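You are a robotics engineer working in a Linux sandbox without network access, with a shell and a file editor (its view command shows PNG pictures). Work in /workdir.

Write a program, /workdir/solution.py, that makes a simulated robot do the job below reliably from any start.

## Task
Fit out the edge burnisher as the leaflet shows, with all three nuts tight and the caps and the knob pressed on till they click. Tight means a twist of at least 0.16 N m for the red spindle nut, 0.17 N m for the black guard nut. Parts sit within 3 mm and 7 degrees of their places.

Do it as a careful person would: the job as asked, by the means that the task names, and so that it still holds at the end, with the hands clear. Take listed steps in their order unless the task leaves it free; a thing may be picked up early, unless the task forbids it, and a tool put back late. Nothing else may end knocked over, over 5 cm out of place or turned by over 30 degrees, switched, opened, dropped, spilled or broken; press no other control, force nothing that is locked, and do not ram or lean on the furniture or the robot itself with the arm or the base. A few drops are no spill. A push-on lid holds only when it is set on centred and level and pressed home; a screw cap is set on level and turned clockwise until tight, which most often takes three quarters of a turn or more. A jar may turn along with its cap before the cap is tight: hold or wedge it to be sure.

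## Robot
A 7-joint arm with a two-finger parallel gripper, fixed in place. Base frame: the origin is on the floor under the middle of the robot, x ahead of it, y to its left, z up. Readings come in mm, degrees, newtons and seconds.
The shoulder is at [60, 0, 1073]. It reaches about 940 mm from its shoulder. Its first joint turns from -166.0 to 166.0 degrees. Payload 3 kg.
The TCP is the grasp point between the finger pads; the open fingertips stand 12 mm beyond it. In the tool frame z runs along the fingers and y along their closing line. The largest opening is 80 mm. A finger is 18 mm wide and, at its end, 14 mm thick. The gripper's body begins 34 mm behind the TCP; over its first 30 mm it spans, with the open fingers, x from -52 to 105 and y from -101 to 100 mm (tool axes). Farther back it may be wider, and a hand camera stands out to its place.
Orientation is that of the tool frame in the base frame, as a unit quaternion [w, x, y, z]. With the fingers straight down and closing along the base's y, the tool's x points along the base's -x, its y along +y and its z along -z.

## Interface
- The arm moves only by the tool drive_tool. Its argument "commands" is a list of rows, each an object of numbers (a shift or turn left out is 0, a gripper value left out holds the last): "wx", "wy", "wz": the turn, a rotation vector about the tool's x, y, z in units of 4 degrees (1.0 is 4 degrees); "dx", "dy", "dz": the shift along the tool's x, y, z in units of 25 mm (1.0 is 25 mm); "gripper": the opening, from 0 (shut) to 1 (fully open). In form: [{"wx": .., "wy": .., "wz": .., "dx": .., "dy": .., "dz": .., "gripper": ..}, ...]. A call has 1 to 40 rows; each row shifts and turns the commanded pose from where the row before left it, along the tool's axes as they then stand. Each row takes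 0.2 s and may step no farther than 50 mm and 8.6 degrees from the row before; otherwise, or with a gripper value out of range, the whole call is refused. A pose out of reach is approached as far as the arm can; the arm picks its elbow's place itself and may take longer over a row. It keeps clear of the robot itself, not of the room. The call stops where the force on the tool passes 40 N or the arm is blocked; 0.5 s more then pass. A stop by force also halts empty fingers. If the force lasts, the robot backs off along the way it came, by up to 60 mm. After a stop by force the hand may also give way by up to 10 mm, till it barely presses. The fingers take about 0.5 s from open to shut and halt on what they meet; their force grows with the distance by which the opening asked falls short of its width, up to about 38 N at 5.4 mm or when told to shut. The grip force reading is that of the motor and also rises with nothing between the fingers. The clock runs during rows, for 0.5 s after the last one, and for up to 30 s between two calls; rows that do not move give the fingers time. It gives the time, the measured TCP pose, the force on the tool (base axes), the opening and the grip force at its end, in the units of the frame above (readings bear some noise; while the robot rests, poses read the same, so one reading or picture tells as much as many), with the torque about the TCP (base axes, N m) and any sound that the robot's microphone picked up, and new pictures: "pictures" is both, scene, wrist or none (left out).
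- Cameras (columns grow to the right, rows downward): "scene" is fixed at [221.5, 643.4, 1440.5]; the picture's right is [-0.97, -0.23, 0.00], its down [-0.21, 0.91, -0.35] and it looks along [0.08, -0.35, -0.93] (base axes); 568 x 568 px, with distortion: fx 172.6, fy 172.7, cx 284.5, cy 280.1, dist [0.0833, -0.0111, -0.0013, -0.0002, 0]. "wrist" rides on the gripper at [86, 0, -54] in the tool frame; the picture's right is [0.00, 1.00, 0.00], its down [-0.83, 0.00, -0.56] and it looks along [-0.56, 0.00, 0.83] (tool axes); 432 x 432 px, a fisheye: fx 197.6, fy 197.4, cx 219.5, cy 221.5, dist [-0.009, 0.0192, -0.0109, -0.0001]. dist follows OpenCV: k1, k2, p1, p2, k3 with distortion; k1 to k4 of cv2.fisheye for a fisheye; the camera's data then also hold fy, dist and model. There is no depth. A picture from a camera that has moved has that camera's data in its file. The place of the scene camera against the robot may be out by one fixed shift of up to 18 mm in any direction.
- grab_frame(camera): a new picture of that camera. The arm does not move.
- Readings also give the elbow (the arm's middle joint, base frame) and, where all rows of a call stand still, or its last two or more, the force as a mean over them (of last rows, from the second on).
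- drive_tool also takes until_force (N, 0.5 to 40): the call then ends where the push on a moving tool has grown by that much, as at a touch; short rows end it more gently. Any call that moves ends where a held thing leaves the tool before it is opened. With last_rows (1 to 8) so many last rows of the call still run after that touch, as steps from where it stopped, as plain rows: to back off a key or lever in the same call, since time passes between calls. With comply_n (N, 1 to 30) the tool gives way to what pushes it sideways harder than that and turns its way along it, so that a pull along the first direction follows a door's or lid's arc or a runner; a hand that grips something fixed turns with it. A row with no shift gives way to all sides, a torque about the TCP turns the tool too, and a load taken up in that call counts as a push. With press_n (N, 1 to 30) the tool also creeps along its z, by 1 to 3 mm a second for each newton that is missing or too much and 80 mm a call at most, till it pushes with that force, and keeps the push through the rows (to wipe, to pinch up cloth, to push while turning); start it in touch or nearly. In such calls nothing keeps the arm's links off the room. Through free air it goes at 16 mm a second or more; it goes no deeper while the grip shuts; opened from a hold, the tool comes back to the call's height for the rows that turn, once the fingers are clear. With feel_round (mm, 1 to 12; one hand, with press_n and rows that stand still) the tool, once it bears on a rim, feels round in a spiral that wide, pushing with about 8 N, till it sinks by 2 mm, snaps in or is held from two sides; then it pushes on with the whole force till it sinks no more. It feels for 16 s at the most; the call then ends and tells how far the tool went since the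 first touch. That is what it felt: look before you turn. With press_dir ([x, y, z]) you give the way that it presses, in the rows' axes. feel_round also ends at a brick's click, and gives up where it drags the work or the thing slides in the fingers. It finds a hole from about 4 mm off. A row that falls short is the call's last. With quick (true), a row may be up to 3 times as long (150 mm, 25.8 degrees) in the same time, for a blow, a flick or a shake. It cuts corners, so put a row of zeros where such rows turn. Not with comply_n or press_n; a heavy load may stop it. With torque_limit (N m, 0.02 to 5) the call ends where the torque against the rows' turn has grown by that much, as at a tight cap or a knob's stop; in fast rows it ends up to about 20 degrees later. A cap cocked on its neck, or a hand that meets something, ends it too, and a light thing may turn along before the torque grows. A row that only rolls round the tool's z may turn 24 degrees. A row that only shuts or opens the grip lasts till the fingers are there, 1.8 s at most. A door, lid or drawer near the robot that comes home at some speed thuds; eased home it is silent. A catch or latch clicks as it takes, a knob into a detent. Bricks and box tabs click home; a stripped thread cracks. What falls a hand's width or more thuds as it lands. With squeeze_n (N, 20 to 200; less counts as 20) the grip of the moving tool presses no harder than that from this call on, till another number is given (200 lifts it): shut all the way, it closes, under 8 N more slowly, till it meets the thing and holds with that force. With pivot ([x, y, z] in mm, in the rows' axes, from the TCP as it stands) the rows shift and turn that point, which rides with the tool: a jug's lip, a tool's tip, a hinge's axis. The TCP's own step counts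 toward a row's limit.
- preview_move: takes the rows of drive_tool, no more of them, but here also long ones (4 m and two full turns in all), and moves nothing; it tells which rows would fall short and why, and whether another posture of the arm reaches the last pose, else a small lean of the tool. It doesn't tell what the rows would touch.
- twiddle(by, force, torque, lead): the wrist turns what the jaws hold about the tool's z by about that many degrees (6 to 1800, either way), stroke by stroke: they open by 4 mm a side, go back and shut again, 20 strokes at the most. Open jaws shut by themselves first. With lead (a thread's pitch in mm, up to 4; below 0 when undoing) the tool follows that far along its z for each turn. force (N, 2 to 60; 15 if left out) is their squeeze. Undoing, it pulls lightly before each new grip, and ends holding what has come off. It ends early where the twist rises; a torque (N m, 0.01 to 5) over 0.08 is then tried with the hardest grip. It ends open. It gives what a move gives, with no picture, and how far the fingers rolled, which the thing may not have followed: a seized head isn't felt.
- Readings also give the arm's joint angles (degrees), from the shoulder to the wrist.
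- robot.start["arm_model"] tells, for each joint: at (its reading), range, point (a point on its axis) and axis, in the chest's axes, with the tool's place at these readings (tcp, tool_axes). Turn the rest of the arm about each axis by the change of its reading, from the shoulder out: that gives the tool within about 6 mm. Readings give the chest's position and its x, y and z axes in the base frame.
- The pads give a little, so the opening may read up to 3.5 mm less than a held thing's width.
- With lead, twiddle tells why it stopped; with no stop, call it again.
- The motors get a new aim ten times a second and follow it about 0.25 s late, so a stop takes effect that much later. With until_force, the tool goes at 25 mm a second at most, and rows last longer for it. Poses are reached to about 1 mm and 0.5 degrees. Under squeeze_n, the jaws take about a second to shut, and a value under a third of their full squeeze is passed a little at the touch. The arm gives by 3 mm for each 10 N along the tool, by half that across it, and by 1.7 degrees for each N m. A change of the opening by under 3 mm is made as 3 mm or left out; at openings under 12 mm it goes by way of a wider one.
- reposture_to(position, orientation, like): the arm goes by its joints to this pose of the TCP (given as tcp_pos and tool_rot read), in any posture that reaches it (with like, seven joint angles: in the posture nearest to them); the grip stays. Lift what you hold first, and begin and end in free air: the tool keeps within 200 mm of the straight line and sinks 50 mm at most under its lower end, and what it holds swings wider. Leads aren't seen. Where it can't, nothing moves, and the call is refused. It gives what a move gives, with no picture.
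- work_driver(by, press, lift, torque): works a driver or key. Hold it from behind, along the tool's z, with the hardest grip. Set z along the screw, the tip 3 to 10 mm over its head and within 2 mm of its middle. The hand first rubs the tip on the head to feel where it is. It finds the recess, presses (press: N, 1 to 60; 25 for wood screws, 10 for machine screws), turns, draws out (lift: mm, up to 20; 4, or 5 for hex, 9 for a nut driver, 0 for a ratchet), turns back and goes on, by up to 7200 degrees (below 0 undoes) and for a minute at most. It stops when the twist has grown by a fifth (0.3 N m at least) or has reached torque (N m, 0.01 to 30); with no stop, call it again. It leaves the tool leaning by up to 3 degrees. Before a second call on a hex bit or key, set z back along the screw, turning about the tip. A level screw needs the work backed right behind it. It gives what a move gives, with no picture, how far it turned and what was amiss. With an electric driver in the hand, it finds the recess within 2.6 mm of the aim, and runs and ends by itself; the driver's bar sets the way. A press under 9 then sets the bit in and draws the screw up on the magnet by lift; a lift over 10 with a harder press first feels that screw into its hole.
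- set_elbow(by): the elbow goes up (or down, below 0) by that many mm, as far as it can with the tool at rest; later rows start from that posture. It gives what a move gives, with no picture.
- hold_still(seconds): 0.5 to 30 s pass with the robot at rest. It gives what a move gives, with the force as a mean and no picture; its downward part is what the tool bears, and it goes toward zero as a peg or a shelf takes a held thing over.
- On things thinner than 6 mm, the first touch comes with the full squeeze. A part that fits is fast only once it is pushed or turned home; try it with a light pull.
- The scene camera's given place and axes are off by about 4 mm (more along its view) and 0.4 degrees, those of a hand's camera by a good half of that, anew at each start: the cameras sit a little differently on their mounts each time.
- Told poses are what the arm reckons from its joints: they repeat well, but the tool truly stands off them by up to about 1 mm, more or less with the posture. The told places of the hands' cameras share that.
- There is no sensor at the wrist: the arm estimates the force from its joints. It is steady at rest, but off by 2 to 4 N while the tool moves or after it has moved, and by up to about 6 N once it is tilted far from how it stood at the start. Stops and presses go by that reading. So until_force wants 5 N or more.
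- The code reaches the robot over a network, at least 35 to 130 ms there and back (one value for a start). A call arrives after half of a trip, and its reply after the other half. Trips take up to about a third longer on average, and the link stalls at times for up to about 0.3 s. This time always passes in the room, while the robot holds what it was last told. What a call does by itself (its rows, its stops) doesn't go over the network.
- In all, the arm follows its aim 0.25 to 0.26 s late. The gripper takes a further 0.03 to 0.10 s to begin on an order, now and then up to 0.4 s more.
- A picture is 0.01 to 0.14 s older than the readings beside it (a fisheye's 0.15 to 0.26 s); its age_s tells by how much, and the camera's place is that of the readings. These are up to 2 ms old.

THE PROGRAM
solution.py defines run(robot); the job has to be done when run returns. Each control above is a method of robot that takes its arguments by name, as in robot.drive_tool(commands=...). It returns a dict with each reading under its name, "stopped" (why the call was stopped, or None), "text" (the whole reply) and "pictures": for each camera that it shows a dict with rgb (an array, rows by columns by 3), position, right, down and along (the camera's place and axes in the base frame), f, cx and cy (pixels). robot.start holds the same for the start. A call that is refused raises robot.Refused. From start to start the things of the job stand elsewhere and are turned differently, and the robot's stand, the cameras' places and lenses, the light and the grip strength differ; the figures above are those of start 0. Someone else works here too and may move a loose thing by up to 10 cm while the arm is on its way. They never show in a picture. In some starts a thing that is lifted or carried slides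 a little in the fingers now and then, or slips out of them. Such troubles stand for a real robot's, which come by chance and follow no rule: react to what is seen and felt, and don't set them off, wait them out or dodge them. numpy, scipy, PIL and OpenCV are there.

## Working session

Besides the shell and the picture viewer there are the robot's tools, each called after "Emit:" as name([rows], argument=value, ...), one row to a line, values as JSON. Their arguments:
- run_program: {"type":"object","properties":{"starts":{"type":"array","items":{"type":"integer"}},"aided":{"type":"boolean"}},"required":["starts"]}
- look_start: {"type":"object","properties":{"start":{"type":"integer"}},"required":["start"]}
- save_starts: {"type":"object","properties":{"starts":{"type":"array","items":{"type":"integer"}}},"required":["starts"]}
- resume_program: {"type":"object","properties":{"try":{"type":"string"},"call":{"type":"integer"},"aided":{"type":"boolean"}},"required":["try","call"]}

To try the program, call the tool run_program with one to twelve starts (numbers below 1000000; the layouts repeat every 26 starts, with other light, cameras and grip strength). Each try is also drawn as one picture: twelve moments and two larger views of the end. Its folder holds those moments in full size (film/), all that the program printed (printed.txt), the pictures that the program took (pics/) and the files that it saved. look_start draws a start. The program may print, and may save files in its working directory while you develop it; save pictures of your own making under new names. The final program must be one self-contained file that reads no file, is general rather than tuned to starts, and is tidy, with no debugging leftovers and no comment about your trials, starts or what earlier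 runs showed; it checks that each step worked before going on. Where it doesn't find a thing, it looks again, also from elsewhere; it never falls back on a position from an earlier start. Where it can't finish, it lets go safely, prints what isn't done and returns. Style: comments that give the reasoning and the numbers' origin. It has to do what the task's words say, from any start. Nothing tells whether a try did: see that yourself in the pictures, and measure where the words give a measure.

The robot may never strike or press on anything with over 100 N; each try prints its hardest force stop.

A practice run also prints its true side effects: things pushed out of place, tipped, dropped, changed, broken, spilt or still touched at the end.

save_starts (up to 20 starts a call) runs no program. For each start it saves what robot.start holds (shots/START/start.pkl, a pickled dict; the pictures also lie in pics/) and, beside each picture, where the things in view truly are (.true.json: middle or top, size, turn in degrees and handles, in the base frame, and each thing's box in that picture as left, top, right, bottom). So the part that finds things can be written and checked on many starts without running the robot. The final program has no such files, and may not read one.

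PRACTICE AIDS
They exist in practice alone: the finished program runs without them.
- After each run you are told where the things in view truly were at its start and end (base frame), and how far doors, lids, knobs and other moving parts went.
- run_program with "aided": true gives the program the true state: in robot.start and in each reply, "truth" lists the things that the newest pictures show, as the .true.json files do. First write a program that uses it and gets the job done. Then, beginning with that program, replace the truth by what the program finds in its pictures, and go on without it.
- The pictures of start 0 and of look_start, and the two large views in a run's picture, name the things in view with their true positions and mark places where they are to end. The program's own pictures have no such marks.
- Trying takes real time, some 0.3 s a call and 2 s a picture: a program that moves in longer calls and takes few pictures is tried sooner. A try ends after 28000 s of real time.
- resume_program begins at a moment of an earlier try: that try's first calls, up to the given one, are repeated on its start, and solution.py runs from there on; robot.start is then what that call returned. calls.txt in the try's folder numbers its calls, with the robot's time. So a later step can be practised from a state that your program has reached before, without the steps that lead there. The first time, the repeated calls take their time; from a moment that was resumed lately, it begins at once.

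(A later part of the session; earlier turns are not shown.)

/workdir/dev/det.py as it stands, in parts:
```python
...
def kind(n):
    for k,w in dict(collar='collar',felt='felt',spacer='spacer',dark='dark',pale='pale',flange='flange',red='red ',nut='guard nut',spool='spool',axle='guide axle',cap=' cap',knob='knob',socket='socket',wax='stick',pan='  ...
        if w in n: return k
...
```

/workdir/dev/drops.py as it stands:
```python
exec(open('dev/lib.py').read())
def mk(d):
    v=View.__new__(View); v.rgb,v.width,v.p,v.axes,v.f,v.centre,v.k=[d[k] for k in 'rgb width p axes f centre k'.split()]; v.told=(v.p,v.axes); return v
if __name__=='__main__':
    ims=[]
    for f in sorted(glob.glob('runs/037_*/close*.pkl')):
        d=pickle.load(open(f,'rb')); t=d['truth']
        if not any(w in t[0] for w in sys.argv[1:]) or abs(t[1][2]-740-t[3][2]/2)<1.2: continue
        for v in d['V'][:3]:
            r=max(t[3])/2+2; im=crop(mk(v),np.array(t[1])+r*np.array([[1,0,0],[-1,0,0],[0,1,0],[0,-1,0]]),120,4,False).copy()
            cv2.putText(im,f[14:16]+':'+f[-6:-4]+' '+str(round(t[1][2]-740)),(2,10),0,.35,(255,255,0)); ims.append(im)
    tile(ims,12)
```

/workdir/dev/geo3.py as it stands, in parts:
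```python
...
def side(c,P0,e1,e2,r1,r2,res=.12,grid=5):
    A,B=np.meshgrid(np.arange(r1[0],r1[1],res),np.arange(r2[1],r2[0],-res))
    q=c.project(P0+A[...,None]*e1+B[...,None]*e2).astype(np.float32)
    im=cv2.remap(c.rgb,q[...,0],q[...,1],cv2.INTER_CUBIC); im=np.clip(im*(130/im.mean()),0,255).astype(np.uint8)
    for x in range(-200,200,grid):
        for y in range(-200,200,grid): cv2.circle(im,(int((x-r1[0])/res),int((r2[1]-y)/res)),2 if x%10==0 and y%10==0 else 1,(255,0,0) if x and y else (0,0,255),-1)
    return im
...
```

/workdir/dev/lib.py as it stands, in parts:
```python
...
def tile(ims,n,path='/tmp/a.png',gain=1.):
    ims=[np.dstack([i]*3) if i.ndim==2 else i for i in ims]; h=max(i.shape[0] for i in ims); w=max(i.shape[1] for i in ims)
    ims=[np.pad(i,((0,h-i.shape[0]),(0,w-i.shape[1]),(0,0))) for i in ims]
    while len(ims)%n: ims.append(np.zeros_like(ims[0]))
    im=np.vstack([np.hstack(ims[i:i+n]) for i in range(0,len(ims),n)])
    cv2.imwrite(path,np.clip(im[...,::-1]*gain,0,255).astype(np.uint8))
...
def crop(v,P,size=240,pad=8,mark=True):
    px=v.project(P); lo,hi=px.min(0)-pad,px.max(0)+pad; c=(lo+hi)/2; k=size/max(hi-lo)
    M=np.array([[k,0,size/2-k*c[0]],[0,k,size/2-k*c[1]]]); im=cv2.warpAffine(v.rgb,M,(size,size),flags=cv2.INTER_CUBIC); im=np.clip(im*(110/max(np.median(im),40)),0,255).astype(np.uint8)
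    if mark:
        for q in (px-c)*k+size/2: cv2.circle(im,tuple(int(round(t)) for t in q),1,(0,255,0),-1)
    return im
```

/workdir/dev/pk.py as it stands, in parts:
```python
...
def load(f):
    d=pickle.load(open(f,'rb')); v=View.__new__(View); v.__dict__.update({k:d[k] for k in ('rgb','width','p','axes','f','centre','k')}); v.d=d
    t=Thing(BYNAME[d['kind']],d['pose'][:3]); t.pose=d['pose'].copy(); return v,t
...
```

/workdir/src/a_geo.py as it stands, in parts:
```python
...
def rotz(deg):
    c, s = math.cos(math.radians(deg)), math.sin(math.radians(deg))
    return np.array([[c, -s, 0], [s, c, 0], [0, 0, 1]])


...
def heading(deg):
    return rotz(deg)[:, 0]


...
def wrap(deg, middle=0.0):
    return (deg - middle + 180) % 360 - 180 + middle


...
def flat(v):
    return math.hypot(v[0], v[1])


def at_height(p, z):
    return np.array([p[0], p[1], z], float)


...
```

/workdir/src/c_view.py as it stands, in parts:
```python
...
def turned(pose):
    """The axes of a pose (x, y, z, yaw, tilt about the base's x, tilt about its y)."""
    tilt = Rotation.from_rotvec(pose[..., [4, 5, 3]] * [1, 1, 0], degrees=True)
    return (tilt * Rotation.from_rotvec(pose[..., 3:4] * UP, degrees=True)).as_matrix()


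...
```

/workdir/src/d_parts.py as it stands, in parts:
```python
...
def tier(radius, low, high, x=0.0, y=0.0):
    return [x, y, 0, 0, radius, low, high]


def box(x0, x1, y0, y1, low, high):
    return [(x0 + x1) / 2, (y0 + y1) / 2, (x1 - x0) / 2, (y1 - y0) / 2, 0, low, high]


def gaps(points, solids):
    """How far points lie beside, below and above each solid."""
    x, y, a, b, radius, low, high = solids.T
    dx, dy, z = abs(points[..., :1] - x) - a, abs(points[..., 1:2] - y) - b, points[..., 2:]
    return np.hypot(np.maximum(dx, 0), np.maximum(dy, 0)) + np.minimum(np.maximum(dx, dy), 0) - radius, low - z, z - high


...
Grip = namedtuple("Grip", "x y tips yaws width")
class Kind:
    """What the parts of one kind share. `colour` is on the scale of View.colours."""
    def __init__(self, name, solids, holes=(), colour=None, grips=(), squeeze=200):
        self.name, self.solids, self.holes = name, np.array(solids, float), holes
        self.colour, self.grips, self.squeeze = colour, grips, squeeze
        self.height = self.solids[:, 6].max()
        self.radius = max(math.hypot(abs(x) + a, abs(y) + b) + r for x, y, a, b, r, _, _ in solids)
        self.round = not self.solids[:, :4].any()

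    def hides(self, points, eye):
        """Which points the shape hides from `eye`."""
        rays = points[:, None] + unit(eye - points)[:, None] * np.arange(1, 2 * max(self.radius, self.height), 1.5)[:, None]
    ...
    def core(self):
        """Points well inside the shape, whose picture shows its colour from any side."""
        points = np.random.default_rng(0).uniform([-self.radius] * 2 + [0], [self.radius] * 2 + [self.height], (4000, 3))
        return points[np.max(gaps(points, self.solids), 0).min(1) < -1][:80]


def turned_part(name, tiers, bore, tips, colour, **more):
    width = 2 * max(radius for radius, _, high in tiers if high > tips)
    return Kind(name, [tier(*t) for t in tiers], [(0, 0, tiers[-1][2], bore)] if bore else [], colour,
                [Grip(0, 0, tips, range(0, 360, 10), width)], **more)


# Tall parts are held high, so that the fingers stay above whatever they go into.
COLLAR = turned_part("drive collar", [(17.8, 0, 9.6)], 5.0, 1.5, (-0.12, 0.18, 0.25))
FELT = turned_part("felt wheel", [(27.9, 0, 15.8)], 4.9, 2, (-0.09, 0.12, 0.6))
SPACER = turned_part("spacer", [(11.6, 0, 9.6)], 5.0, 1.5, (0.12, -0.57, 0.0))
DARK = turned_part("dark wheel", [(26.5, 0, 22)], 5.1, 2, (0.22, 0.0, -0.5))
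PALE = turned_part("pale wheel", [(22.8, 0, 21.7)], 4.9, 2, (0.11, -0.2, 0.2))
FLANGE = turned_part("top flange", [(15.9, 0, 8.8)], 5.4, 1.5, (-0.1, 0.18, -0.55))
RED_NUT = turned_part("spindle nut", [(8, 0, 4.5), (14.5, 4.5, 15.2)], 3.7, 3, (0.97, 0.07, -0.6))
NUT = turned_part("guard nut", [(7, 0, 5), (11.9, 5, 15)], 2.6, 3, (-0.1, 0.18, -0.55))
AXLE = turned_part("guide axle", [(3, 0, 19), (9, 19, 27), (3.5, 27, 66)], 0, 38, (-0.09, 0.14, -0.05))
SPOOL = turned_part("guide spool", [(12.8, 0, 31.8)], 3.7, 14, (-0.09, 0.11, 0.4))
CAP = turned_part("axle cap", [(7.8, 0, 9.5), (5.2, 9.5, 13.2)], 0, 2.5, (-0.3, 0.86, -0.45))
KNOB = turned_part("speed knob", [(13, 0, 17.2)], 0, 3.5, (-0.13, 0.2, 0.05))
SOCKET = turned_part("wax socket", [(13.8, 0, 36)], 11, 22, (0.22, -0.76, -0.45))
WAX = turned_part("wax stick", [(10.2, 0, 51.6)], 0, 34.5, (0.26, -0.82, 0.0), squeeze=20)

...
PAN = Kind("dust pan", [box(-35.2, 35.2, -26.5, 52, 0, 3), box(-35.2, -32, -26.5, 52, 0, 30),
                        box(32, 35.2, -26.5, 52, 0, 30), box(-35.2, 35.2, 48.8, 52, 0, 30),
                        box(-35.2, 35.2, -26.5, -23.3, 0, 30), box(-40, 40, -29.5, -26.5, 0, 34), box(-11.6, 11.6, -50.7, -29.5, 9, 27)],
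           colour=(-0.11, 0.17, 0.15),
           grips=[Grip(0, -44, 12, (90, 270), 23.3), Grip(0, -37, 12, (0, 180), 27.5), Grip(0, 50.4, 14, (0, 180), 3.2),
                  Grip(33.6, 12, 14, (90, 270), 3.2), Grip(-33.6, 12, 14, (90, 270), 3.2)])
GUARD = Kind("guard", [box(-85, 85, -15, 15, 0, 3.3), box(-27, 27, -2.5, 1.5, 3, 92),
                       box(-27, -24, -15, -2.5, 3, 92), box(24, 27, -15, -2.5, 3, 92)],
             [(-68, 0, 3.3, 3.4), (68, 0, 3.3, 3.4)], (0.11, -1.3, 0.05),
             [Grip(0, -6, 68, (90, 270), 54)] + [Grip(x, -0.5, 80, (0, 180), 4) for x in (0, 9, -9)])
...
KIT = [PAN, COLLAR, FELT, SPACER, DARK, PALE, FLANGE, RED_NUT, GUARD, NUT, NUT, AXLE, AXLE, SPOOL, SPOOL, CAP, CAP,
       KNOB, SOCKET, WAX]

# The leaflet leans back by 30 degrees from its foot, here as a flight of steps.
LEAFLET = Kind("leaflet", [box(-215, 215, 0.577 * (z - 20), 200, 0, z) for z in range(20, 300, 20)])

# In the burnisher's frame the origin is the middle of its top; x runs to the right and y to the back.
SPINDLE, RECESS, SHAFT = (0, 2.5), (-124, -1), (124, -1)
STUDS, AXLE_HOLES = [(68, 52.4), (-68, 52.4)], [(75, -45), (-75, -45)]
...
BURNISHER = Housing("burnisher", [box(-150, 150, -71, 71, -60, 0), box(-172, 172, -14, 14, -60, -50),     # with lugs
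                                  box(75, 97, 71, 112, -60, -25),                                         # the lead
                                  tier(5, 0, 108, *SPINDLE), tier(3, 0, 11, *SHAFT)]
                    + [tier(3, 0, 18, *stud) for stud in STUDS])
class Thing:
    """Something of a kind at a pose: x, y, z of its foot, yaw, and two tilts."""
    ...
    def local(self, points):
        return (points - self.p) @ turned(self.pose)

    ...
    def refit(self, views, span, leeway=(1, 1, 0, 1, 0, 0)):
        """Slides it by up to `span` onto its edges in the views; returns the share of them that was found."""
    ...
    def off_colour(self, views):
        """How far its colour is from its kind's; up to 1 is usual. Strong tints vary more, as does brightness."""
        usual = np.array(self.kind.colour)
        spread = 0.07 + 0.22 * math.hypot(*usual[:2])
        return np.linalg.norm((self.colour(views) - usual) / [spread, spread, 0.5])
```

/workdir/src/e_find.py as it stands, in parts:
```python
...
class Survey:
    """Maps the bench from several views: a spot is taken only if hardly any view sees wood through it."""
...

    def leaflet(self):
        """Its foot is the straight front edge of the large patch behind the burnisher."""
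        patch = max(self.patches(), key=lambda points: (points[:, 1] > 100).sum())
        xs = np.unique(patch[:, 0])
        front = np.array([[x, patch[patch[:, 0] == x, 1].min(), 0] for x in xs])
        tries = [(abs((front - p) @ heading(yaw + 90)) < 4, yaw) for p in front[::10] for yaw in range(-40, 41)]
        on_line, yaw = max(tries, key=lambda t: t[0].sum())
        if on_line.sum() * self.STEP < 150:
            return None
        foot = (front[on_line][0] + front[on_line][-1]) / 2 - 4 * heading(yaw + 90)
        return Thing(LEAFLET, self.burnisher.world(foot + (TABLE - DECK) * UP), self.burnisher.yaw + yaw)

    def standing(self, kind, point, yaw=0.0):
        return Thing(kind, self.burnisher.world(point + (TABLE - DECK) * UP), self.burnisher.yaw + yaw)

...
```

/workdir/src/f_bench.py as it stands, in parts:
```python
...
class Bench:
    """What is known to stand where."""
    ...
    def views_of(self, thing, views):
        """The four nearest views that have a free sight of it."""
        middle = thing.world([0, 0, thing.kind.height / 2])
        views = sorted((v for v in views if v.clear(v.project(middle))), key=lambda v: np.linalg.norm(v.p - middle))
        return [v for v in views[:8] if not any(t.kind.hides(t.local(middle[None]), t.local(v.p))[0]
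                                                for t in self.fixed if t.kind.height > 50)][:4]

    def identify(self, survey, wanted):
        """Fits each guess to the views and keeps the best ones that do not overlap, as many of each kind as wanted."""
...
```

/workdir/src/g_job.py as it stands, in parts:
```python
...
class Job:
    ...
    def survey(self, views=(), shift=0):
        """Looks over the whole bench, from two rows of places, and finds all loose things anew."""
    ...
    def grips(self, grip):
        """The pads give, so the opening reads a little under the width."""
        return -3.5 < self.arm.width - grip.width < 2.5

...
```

View /tmp/a.png

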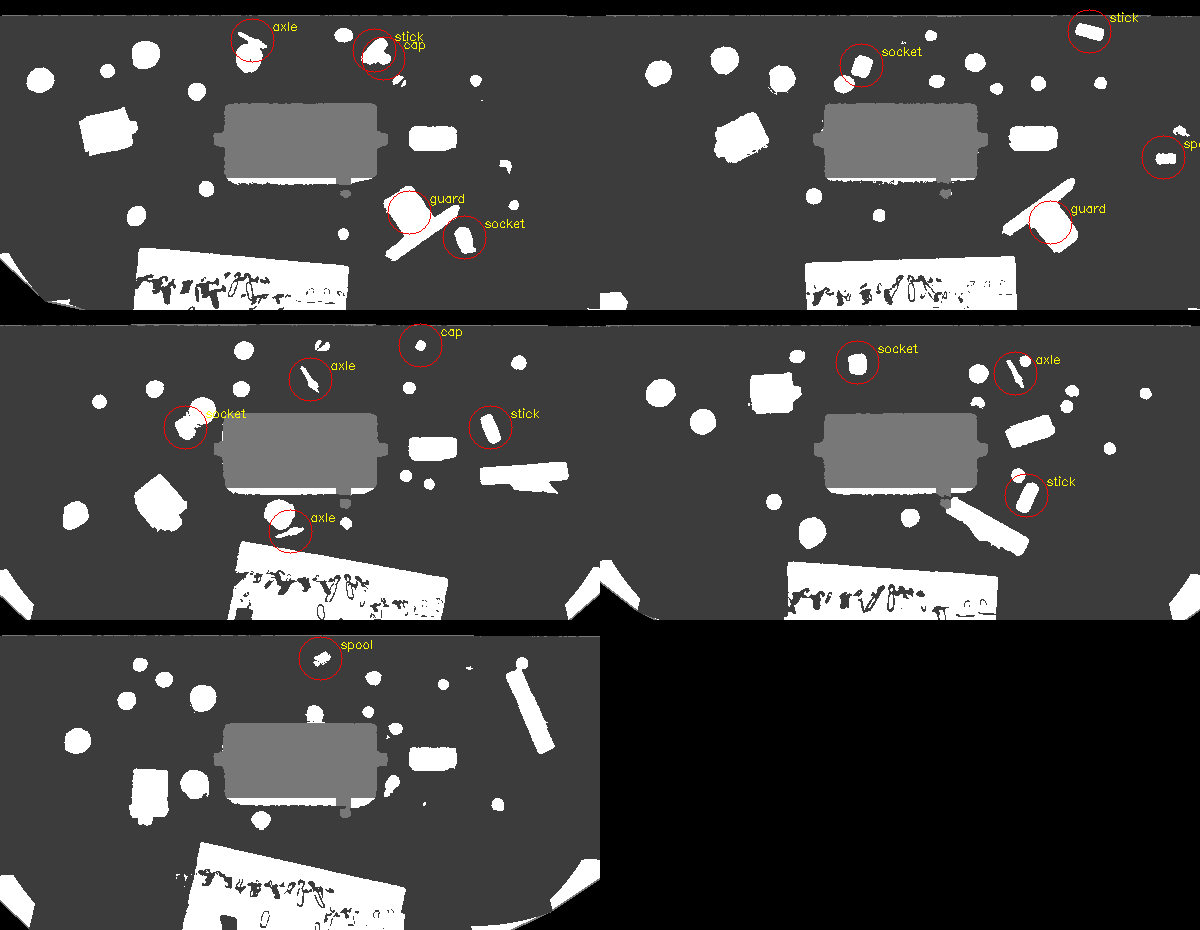

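```bash
cd /workdir && cp -r src src_036 && python3 - <<'E'
import re
p='src/d_parts.py'; s=open(p).read()
s=s.replace('''        self.round = not self.solids[:, :4].any()

''','''        self.round = not self.solids[:, :4].any()
        self.upright = self

''',1)
s=s.replace('''def turned_part(name, tiers, bore, tips, colour, **more):
    width = 2 * max(radius for radius, _, high in tiers if high > tips)
    return Kind(name, [tier(*t) for t in tiers], [(0, 0, tiers[-1][2], bore)] if bore else [], colour,
                [Grip(0, 0, tips, range(0, 360, 10), width)], **more)
''','''class Fallen(Kind):
    """A part tipped about its x axis by `tilt` degrees. Its frame is level, with the part's top toward y."""

    def __init__(self, part, tilt):
        self.tilt, self.axes = tilt, Rotation.from_rotvec([-tilt, 0, 0], degrees=True).as_matrix()
        corners = np.array([[[x + i * (a + r), y + j * (b + r), z] for i in (-1, 1) for j in (-1, 1) for z in (low, high)]
                            for x, y, a, b, r, low, high in part.solids]) @ self.axes.T
        self.foot = -at_height(part.core.mean(0) @ self.axes.T * [0, 1, 0], corners[..., 2].min())
        solids = [box(*np.c_[c.min(0), c.max(0)].ravel()) for c in corners + self.foot]
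        # It is held about where it is held when upright. `drop` is how far it will reach under the TCP once turned.
        grip = part.grips[0]
        if tilt == 180:
            self.turn, self.drop, grip = 90, part.radius, grip._replace(tips=max(1.5, part.height - 14))
        else:
            self.turn, self.drop = tilt, min(grip.tips + 12, part.height - 3)
            _, y, z = self.axes[:, 2] * self.drop + self.foot
            grip = Grip(0, y, max(1.5, z - 14), (90, 270), grip.width)
        super().__init__(part.name, solids, (), part.colour, [grip], part.squeeze)
        self.upright, self.round, self.core = part, tilt == 180, part.core @ self.axes.T + self.foot

    def outline(self, eye):
        shape = self.upright.outline((eye - self.foot) @ self.axes)
        return np.c_[shape[:, :3] @ self.axes.T + self.foot, shape[:, 3:] @ self.axes.T]


def turned_part(name, tiers, bores, tips, colour, **more):
    """Tiers are radius, bottom and top; bores are the radii of the holes in its foot and in its top."""
    width = 2 * max(radius for radius, _, high in tiers if high > tips)
    holes = [(0, 0, z, radius) for z, radius in zip((0, tiers[-1][2]), bores) if radius]
    return Kind(name, [tier(*t) for t in tiers], holes, colour, [Grip(0, 0, tips, range(0, 360, 10), width)], **more)
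''')
def rep(name,new):
    global s
    s,n=re.subn(r'(turned_part\("%s", \[.*?\]), [\d.]+,'%name, r'\1, %s,'%new, s); assert n==1,name
for n,b in {'drive collar':(5,5),'felt wheel':(4.9,4.9),'spacer':(5,5),'dark wheel':(5.1,5.1),'pale wheel':(4.9,4.9),'top flange':(5.4,5.4),'spindle nut':(4,3.7),'guard nut':(3,2.6),'guide axle':(),'guide spool':(3.7,3.7),'axle cap':(3.5,0),'speed knob':(3.2,0),'wax socket':(0,11),'wax stick':()}.items(): rep(n,b)
s=s.replace('''       KNOB, SOCKET, WAX]
''','''       KNOB, SOCKET, WAX]

# How a dropped part can come to rest: on its side, or on its head if that looks any different. An axle
# lies on its collar and its tip, and so does the guard with its foot and its upper edge when it falls backward.
TILTS = {PAN: (), AXLE: (98,), GUARD: (90, -98), **dict.fromkeys((RED_NUT, NUT, CAP, KNOB, SOCKET), (90, 180))}
FALLS = {kind: [Fallen(kind, tilt) for tilt in TILTS.get(kind, (90,))] for kind in KIT}
''')
open(p,'w').write(s)
E
cat > /tmp/q.py <<'E'
exec(open('dev/lib.py').read())
np.set_printoptions(precision=1,suppress=True,linewidth=200)
for k in (GUARD,AXLE,CAP,SOCKET):
    for f in FALLS[k]: print(f.name,f.tilt,f.foot,round(f.height,1),round(f.radius,1),f.grips,f.drop,len(f.core))
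E
dev/py /tmp/q.py
```

```text
Traceback (most recent call last):
  File "<stdin>", line 47, in <module>
  File "<stdin>", line 46, in rep
TypeError: not all arguments converted during string formatting
Traceback (most recent call last):
  File "/tmp/q.py", line 4, in <module>
    for f in FALLS[k]: print(f.name,f.tilt,f.foot,round(f.height,1),round(f.radius,1),f.grips,f.drop,len(f.core))
             ^^^^^
NameError: name 'FALLS' is not defined. Did you mean: 'BALL'?
```

```bash
cd /workdir && python3 - <<'E'
import re
p='src/d_parts.py'; s=open(p).read()
s=s.replace('''        self.round = not self.solids[:, :4].any()

''','''        self.round = not self.solids[:, :4].any()
        self.upright = self

''',1)
s=s.replace('''def turned_part(name, tiers, bore, tips, colour, **more):
    width = 2 * max(radius for radius, _, high in tiers if high > tips)
    return Kind(name, [tier(*t) for t in tiers], [(0, 0, tiers[-1][2], bore)] if bore else [], colour,
                [Grip(0, 0, tips, range(0, 360, 10), width)], **more)
''','''class Fallen(Kind):
    """A part, turned by `yaw` and then tipped over by `tilt`. Its frame is level, with the part's top toward y."""

    def __init__(self, part, tilt, yaw=0):
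        self.axes = Rotation.from_euler("zx", [yaw, -tilt], degrees=True).as_matrix()
        corners = np.array([[[x + i * (a + r), y + j * (b + r), z] for i in (-1, 1) for j in (-1, 1) for z in (low, high)]
                            for x, y, a, b, r, low, high in part.solids]) @ self.axes.T
        middle = self.axes[:, 2] * part.core[:, 2].mean()
        self.foot = -at_height(middle, corners[..., 2].min())
        solids = [box(*np.c_[c.min(0), c.max(0)].ravel()) for c in corners + self.foot]
        # It is held about where it is held when upright. The hand then makes a `turn`, after which the
        # part reaches a `depth` under the TCP; one that stands on its head is first laid on its side.
        grip = part.grips[0]
        if tilt == 180:
            self.turn, self.depth, grip = 90, part.radius, grip._replace(tips=max(1.5, part.height - 14))
        else:
            self.turn, self.depth = tilt, min(grip.tips + 12, part.height - 3)
            _, y, z = self.axes[:, 2] * self.depth + self.foot
            grip = Grip(0, y, max(1.5, z - 14), (90, 270), grip.width)
        super().__init__(part.name, solids, (), part.colour, [grip], part.squeeze)
        self.upright, self.round, self.core = part, tilt == 180, part.core @ self.axes.T + self.foot

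    def outline(self, eye):
        shape = self.upright.outline((eye - self.foot) @ self.axes)
        return np.c_[shape[:, :3] @ self.axes.T + self.foot, shape[:, 3:] @ self.axes.T]


def turned_part(name, tiers, bores, tips, colour, **more):
    """Tiers are radius, bottom and top; bores are the radii of the holes in its foot and in its top."""
    width = 2 * max(radius for radius, _, high in tiers if high > tips)
    holes = [(0, 0, z, radius) for z, radius in zip((0, tiers[-1][2]), bores) if radius]
    return Kind(name, [tier(*t) for t in tiers], holes, colour, [Grip(0, 0, tips, range(0, 360, 10), width)], **more)
''')
def rep(name,new):
    global s
    s,n=re.subn(r'(turned_part\("%s", \[.*?\]), [\d.]+,'%name, r'\1, '+str(new)+',', s); assert n==1,name
for n,b in {'drive collar':(5,5),'felt wheel':(4.9,4.9),'spacer':(5,5),'dark wheel':(5.1,5.1),'pale wheel':(4.9,4.9),'top flange':(5.4,5.4),'spindle nut':(4,3.7),'guard nut':(3,2.6),'guide axle':(),'guide spool':(3.7,3.7),'axle cap':(3.5,0),'speed knob':(3.2,0),'wax socket':(0,11),'wax stick':()}.items(): rep(n,b)
s=s.replace('''       KNOB, SOCKET, WAX]
''','''       KNOB, SOCKET, WAX]

# How a dropped part can come to rest: on its side, or on its head if that looks any different.
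# An axle lies aslant on its collar and its tip, and so does the guard on its foot and its upper edge.
FALLS = {kind: [Fallen(kind, 90)] for kind in (COLLAR, FELT, SPACER, DARK, PALE, FLANGE, SPOOL, WAX)}
FALLS |= {kind: [Fallen(kind, 90), Fallen(kind, 180)] for kind in (RED_NUT, NUT, CAP, KNOB, SOCKET)}
FALLS |= {PAN: [], AXLE: [Fallen(AXLE, 98)], GUARD: [Fallen(GUARD, 98), Fallen(GUARD, 90, 180)]}
''')
open(p,'w').write(s)
E
cat > /tmp/q.py <<'E'
exec(open('dev/lib.py').read())
np.set_printoptions(precision=1,suppress=True,linewidth=200)
print(sys.version)
for k in (GUARD,AXLE,CAP,SOCKET):
    for f in FALLS[k]: print(f.name,f.turn,f.foot,round(f.height,1),round(f.radius,1),np.array(f.grips[0][:3]),f.depth,len(f.core))
E
dev/py /tmp/q.py; grep turned_part src/d_parts.py | tail -8
```

```text
3.13.15 (main, Aug  5 2026, 12:25:43) [GCC 15.3.0]
guard 98 [ -0.  -22.4  15.3] 30.2 88.4 [ 0.  56.9  1.5] 80 21
guard 90 [ -0.  -22.6  15. ] 30.0 87.9 [ 0.  57.4  1.5] 80 21
guide axle 98 [ -0.  -29.3  12.7] 18.9 36.7 [ 0.  20.2  1.5] 50 80
axle cap 90 [-0.  -4.8  7.8] 15.6 9.9 [0.  5.4 1.5] 10.2 80
axle cap 90 [-0.  -0.  13.2] 13.2 11.0 [0.  0.  1.5] 7.8 80
wax socket 90 [ -0.  -16.7  13.8] 27.6 23.7 [ 0.  16.3  1.5] 33.0 80
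wax socket 90 [-0. -0. 36.] 36.0 19.5 [ 0.  0. 22.] 13.8 80
RED_NUT = turned_part("spindle nut", [(8, 0, 4.5), (14.5, 4.5, 15.2)], (4, 3.7), 3, (0.97, 0.07, -0.6))
NUT = turned_part("guard nut", [(7, 0, 5), (11.9, 5, 15)], (3, 2.6), 3, (-0.1, 0.18, -0.55))
AXLE = turned_part("guide axle", [(3, 0, 19), (9, 19, 27), (3.5, 27, 66)], (), 38, (-0.09, 0.14, -0.05))
SPOOL = turned_part("guide spool", [(12.8, 0, 31.8)], (3.7, 3.7), 14, (-0.09, 0.11, 0.4))
CAP = turned_part("axle cap", [(7.8, 0, 9.5), (5.2, 9.5, 13.2)], (3.5, 0), 2.5, (-0.3, 0.86, -0.45))
KNOB = turned_part("speed knob", [(13, 0, 17.2)], (3.2, 0), 3.5, (-0.13, 0.2, 0.05))
SOCKET = turned_part("wax socket", [(13.8, 0, 36)], (0, 11), 22, (0.22, -0.76, -0.45))
WAX = turned_part("wax stick", [(10.2, 0, 51.6)], (), 34.5, (0.26, -0.82, 0.0), squeeze=20)
```

```bash
cd /workdir && python3 - <<'E'
p='src/e_find.py'; s=open(p).read()
s=s.replace('''    def leaflet(self):
''','''    def strays(self, things):
        """The patches, from a cap's size to a guard's, that the things do not account for."""
        rest = self.low & self.open
        for thing in things:
            rest[rest] = gaps(thing.local(self.burnisher.world(self.grid[rest])), thing.kind.solids)[0].min(1) > 3
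        labels, count = ndimage.label(ndimage.binary_opening(ndimage.binary_fill_holes(rest)))
        patches = [self.grid[labels == i + 1] for i in range(count)]
        return [patch for patch in patches if 80 < len(patch) * self.STEP ** 2 < 15000]

    def leaflet(self):
''')
open(p,'w').write(s)
E
cat > dev/stray2.py <<'E'
exec(open('dev/drops.py').read().split("if __name__")[0])
import time
np.set_printoptions(precision=0,suppress=True,linewidth=200)
KEY={'spindle nut':'spindle nut','guard':'yellow','axle cap':' cap','dark wheel':'dark','pale wheel':'pale'}
def kind_of(name): return next((k for k in KIT if KEY.get(k.name,k.name) in name),None)
def world(s):
    d=pickle.load(open(f'runs/037_start{s}/survey.pkl','rb')); V=[mk(v) for v in d['V']]
    b=Thing(BURNISHER,[0,0,0]); b.pose=d['fixed'][0][1]
    S=Survey(V,b); B=Bench(None); B.fixed=[b,S.leaflet()]; B.identify(S,KIT)
    C=[(f,pickle.load(open(f,'rb'))) for f in sorted(glob.glob(f'runs/037_start{s}/close*.pkl'))]
    return d,S,B,C
if __name__=='__main__':
  for s in (27,28,31,33,38):
    d,S,B,C=world(s)
    lying=[np.array(c['truth'][1]) for f,c in C if abs(c['truth'][1][2]-740-c['truth'][3][2]/2)>1.2]
    print(s,'missing',[k.name for k in Counter(KIT)-Counter(t.kind for t in B.loose)],'on lying',[(t.kind.name) for t in B.loose if any(flat(t.p-q)<18 for q in lying)])
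    sure=[t for t in B.loose if not any(flat(t.p-q)<18 for q in lying)]
    for p in S.strays(B.fixed+sure):
        c=S.burnisher.world(p.mean(0)); print('  ',len(p)*4,p.mean(0)[:2],round(min(flat(c-q) for q in lying)))
E
dev/py dev/stray2.py
```

```text
27 missing ['guard', 'wax stick'] on lying ['wax socket', 'axle cap']
   652 [ -95. -199.] 1
   2128 [ 152. -175.] 6
   7600 [669.  63.] 365
   140 [-542. -108.] 457
   612 [-432.   -9.] 388
   88 [-366.   17.] 348
   2528 [-33.  81.] 260
   200 [113.  79.] 125
   10240 [228. 160.] 18
   172 [-337.  165.] 438
   1556 [329. 200.] 4
   2620 [669. 272.] 348
   844 [-579.  247.] 659
   200 [-474.  323.] 645
   2632 [609. 357.] 323
28 missing ['guard'] on lying ['wax stick', 'wax socket']
   1400 [ 379. -217.] 1
   1440 [ -77. -148.] 2
   124 [-366.   -7.] 322
   820 [531.  37.] 4
   168 [-345.   36.] 326
   1528 [-28.  79.] 234
   9708 [296. 158.] 10
   2356 [670. 288.] 290
   4940 [-586.  336.] 704
   2628 [608. 357.] 332
31 missing ['wax socket'] on lying ['axle cap', 'wax stick']
   348 [ 241. -210.] 1
   616 [  19. -141.] 1
   1520 [380. -43.] 2
   1308 [-230.  -44.] 2
   1456 [469.  74.] 148
   2732 [-34.  81.] 83
   428 [120.  81.] 161
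   380 [-310.  132.] 196
   88 [-236.  119.] 165
   248 [-465.  151.] 308
   324 [-269.  154.] 203
   572 [-19. 164.] 1
   4664 [582. 276.] 379
   4476 [-583.  280.] 481
   840 [296. 382.] 383
   836 [386. 380.] 425
   556 [-387.  383.] 429
33 missing ['wax socket', 'wax stick'] on lying []
   148 [ 659. -231.] 435
   120 [ 680. -218.] 454
   1392 [ -85. -173.] 3
   13728 [676.  -1.] 432
   640 [ 230. -153.] 1
   1704 [254.  95.] 3
   2608 [-36.  81.] 261
   360 [120.  80.] 134
   644 [168. 176.] 120
   148 [-189.  191.] 380
   284 [671. 209.] 433
   4312 [-577.  259.] 656
   7740 [603. 284.] 398
   2276 [-403.  365.] 627
   128 [372. 390.] 320
38 missing [] on lying []
   616 [  43. -203.] 2
   6700 [668. -74.] 641
   104 [-465.  -23.] 537
   220 [174.  63.] 297
   3028 [-31.  82.] 294
   664 [119.  83.] 297
   472 [-323.  115.] 482
   196 [-278.  108.] 445
   4952 [565. 236.] 684
   5252 [-578.  270.] 779
   2312 [384. 342.] 643
   708 [200. 366.] 591
   1172 [-394.  377.] 725
   1632 [-178.  386.] 628
```

```bash
cd /workdir && cat > dev/exam.py <<'E'
exec(open('dev/stray2.py').read().split("\nif __name__=='__main__':\n  for s")[0])
def footings(kind,patch,sectors):
    if kind.round: return [(patch.mean(0),0)]
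    patch, best = patch[::max(1,len(patch)//300)], []
    for yaws in np.split(np.arange(0,360,3),sectors):
        tries = [(patch.mean(0) + shift * heading(yaw + 90), yaw) for yaw in yaws for shift in range(-16, 17, 4)]
        best.append(max(tries, key=lambda t: -gaps((patch - t[0]) @ rotz(t[1]), kind.solids)[0].min(1).clip(-2,2).sum()))
    return best
out=[]
for s in map(int,sys.argv[1:]):
    d,S,B,C=world(s)
    for f,c in C:
        t=c['truth']; kind=kind_of(t[0]); q=np.array(t[1]); V=[mk(v) for v in c['V']]
        if kind is None: continue
        lying=abs(q[2]-740-t[3][2]/2)>1.2
        P=S.strays(B.fixed+[x for x in B.loose if flat(x.p-q)>(18 if lying else 8)])
        if not P: continue
        patch=min(P,key=lambda p:flat(S.burnisher.world(p.mean(0))-q)); off=flat(S.burnisher.world(patch.mean(0))-q)
        if off>25: print(s,f[-6:-4],kind.name,'NO PATCH'); continue
        R=[]
        for vi,k in enumerate((kind,*FALLS[kind])):
            for point,yaw in footings(k,patch,6):
                g=S.standing(k,point,yaw); g2=copy.copy(g); sv=B.views_of(g,S.views)
                sh0=g2.refit(sv,6) if sv else 0
                sh=g.refit(V,6); n=sum(len(k.outline(g.local(v.p))) for v in V)
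                R.append(dict(vi=vi,sh=sh,n=n,col=g.off_colour(V),pose=g.pose,sh0=sh0,col0=g2.off_colour(sv) if sv else 9))
        out.append(dict(s=s,f=f,kind=kind.name,lying=lying,R=R,nv=len(V),q=q))
pickle.dump(out,open(f'/tmp/exam{sys.argv[1]}.pkl','wb'))
E
(dev/py dev/exam.py 27 28 & dev/py dev/exam.py 31 33 38; wait)
cat > dev/exam2.py <<'E'
exec(open('dev/lib.py').read())
D=pickle.load(open('/tmp/exam27.pkl','rb'))+pickle.load(open('/tmp/exam31.pkl','rb'))
for e in sorted(D,key=lambda e:(e['kind'],e['lying'])):
    txt=''
    for vi in sorted({r['vi'] for r in e['R']}):
        R=sorted([r for r in e['R'] if r['vi']==vi],key=lambda r:-r['sh']); r=R[0]
        o=[x for x in R if abs(wrap(x['pose'][3]-r['pose'][3]))>40]
        txt+=f" | {r['sh']:.2f}"+(f"/{o[0]['sh']:.2f}" if o else '')+f" n{r['n']} c{r['col']:.1f} s{max(x['sh0'] for x in R):.2f}"
    print(e['s'],e['f'][-6:-4],e['kind'][-6:],'L' if e['lying'] else '-',e['nv'],txt)
E
dev/py dev/exam2.py
```

```text
27 10 guide axle NO PATCH
28 07 guide axle NO PATCH
38 08 guide axle NO PATCH
38 10 guide axle NO PATCH
27 17 le cap - 3  | 0.66 n164 c0.5 s0.64 | 0.44/0.38 n160 c0.5 s0.50 | 0.36 n160 c0.5 s0.53
28 14 le cap - 3  | 0.61 n164 c0.6 s0.74 | 0.28/0.27 n160 c0.7 s0.46 | 0.29 n160 c0.6 s0.45
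33 15 le cap - 3  | 0.21 n164 c0.8 s0.30 | 0.32/0.25 n159 c0.9 s0.37 | 0.68 n161 c0.7 s0.49
38 15 le cap - 3  | 0.81 n164 c0.5 s0.72 | 0.39/0.36 n174 c0.7 s0.56 | 0.33 n159 c0.6 s0.46
27 15 le cap L 3  | 0.13 n164 c1.7 s0.17 | 0.27/0.21 n171 c0.4 s0.42 | 0.11 n161 c2.9 s0.22
31 15 le cap L 3  | 0.33 n164 c0.1 s0.49 | 0.60/0.55 n170 c0.3 s0.68 | 0.42 n160 c0.3 s0.60
31 07 guard - 2  | 0.68/0.46 n344 c0.3 s0.74 | 0.08/0.07 n337 c2.9 s0.15 | 0.10/0.07 n291 c2.1 s0.15
33 07 guard - 3  | 0.51/0.35 n482 c0.4 s0.46 | 0.07/0.07 n519 c2.1 s0.12 | 0.09/0.09 n456 c1.8 s0.10
38 07 guard - 3  | 0.66/0.49 n537 c0.5 s0.71 | 0.08/0.08 n535 c1.9 s0.14 | 0.09/0.08 n460 c1.1 s0.14
27 07 guard L 3  | 0.08/0.07 n482 c1.0 s0.12 | 0.37/0.07 n534 c0.9 s0.34 | 0.57/0.07 n448 c1.0 s0.50
28 06 guard L 3  | 0.09/0.08 n523 c1.3 s0.11 | 0.33/0.09 n525 c1.4 s0.37 | 0.64/0.10 n441 c1.2 s0.68
27 16 rd nut - 3  | 0.75 n156 c0.1 s0.72 | 0.35/0.35 n212 c0.1 s0.46 | 0.19 n234 c0.1 s0.26
28 15 rd nut - 3  | 0.67 n157 c0.2 s0.88 | 0.36/0.28 n211 c0.1 s0.53 | 0.21 n235 c0.3 s0.31
27 08 e axle L 3  | 0.18 n222 c0.4 s0.22 | 0.35/0.19 n238 c0.7 s0.45
31 08 e axle L 1  | 0.17 n75 c0.6 s0.18 | 0.45/0.21 n80 c0.5 s0.37
31 10 e axle L 3  | 0.14 n221 c1.0 s0.20 | 0.45/0.14 n236 c0.5 s0.41
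33 08 e axle L 3  | 0.12 n222 c1.3 s0.16 | 0.33/0.15 n234 c1.1 s0.41
27 09  spool - 3  | 0.69 n186 c0.2 s0.81 | 0.26/0.25 n188 c0.2 s0.37
27 11  spool - 3  | 0.77 n186 c0.4 s0.78 | 0.23/0.19 n186 c0.3 s0.25
28 08  spool - 3  | 0.77 n186 c0.1 s0.91 | 0.23/0.18 n188 c0.4 s0.42
31 09  spool - 3  | 0.75 n186 c0.5 s0.79 | 0.24/0.22 n189 c0.4 s0.26
31 11  spool - 3  | 0.72 n186 c0.3 s0.86 | 0.22/0.18 n189 c0.3 s0.31
33 09  spool - 3  | 0.69 n186 c0.2 s0.79 | 0.23/0.22 n188 c0.1 s0.28
33 11  spool - 3  | 0.66 n186 c0.4 s0.80 | 0.23/0.23 n188 c0.4 s0.26
38 11  spool - 3  | 0.75 n186 c0.3 s0.87 | 0.20/0.19 n188 c0.2 s0.29
28 10  spool L 3  | 0.17 n186 c0.6 s0.24 | 0.64/0.64 n188 c0.5 s0.58
38 09  spool L 3  | 0.19 n186 c0.5 s0.23 | 0.59/0.58 n187 c0.6 s0.73
27 02 spacer - 3  | 0.66 n156 c0.5 s0.57 | 0.25/0.24 n159 c0.4 s0.31
28 02 spacer - 1  | 0.63 n52 c0.8 s0.76 | 0.36/0.34 n52 c0.5 s0.38
31 02 spacer - 3  | 0.72 n156 c0.5 s0.77 | 0.33/0.33 n158 c0.6 s0.37
33 02 spacer - 3  | 0.48 n157 c0.7 s0.67 | 0.22/0.20 n157 c0.7 s0.35
38 02 spacer - 3  | 0.68 n156 c0.4 s0.77 | 0.28/0.27 n159 c0.2 s0.42
28 13 le nut - 3  | 0.69 n161 c0.4 s0.82 | 0.26/0.25 n210 c0.5 s0.36 | 0.24 n239 c0.3 s0.36
31 14 le nut - 3  | 0.81 n161 c0.4 s0.77 | 0.32/0.31 n210 c0.4 s0.37 | 0.27 n239 c0.4 s0.37
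33 14 le nut - 3  | 0.59 n161 c0.2 s0.57 | 0.20/0.18 n207 c0.2 s0.30 | 0.15 n239 c0.2 s0.29
38 14 le nut - 2  | 0.65 n108 c0.1 s0.90 | 0.30/0.28 n145 c0.1 s0.41 | 0.25 n159 c0.1 s0.31
27 05 flange - 3  | 0.55 n155 c0.2 s0.67 | 0.17/0.15 n158 c0.3 s0.24
28 16 flange - 3  | 0.73 n154 c0.3 s0.78 | 0.21/0.21 n157 c0.3 s0.28
31 05 flange - 3  | 0.76 n156 c0.1 s0.85 | 0.21/0.20 n157 c0.1 s0.32
33 05 flange - 3  | 0.48 n155 c0.1 s0.54 | 0.13/0.13 n156 c0.1 s0.28
38 05 flange - 3  | 0.80 n155 c0.0 s0.89 | 0.21/0.20 n157 c0.1 s0.32
38 12 socket - 1  | 0.50 n64 c1.6 s0.49 | 0.33/0.30 n53 c1.6 s0.22 | 0.65 n52 c1.6 s0.59
27 12 socket L 3  | 0.12 n192 c1.0 s0.19 | 0.43/0.40 n180 c1.2 s0.46 | 0.13 n156 c1.0 s0.22
28 11 socket L 3  | 0.13 n190 c1.4 s0.24 | 0.40/0.39 n168 c1.5 s0.59 | 0.14 n154 c1.4 s0.23
31 12 socket L 3  | 0.18 n191 c1.8 s0.21 | 0.50/0.45 n182 c1.6 s0.55 | 0.23 n155 c1.8 s0.29
33 12 socket L 3  | 0.11 n192 c1.0 s0.23 | 0.31/0.30 n181 c1.0 s0.37 | 0.07 n156 c1.1 s0.26
38 13  stick - 3  | 0.60 n174 c0.8 s0.72 | 0.16/0.16 n166 c1.6 s0.24
27 13  stick L 1  | 0.06 n58 c1.0 s0.16 | 0.78/0.78 n59 c1.0 s0.47
28 12  stick L 3  | 0.12 n175 c1.0 s0.28 | 0.52/0.52 n176 c1.0 s0.69
31 13  stick L 3  | 0.12 n174 c1.0 s0.14 | 0.63/0.63 n165 c1.0 s0.68
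33 13  stick L 3  | 0.07 n174 c0.7 s0.09 | 0.40/0.39 n165 c0.7 s0.41
```

```bash
cd /workdir && cat > dev/exam3.py <<'E'
exec(open('dev/drops.py').read().split("if __name__")[0])
D=pickle.load(open('/tmp/exam27.pkl','rb'))+pickle.load(open('/tmp/exam31.pkl','rb')); ims=[]
for e in D:
    if ('socket' in e['kind']) or ('cap' in e['kind'] and e['lying']):
        k=[k for k in KIT if k.name==e['kind']][0]; r=max(e['R'],key=lambda r:r['sh']); kk=(k,*FALLS[k])[r['vi']]; t=Thing(kk,[0,0,0]); t.pose=r['pose']
        for v in pickle.load(open(e['f'],'rb'))['V']:
            v=mk(v); P=t.world(kk.outline(t.local(v.p))[:,:3]); ims+=[crop(v,P,160,6,False),crop(v,P,160,6,True)]
tile(ims,6)
E
dev/py dev/exam3.py
```

```text
(no output)
```

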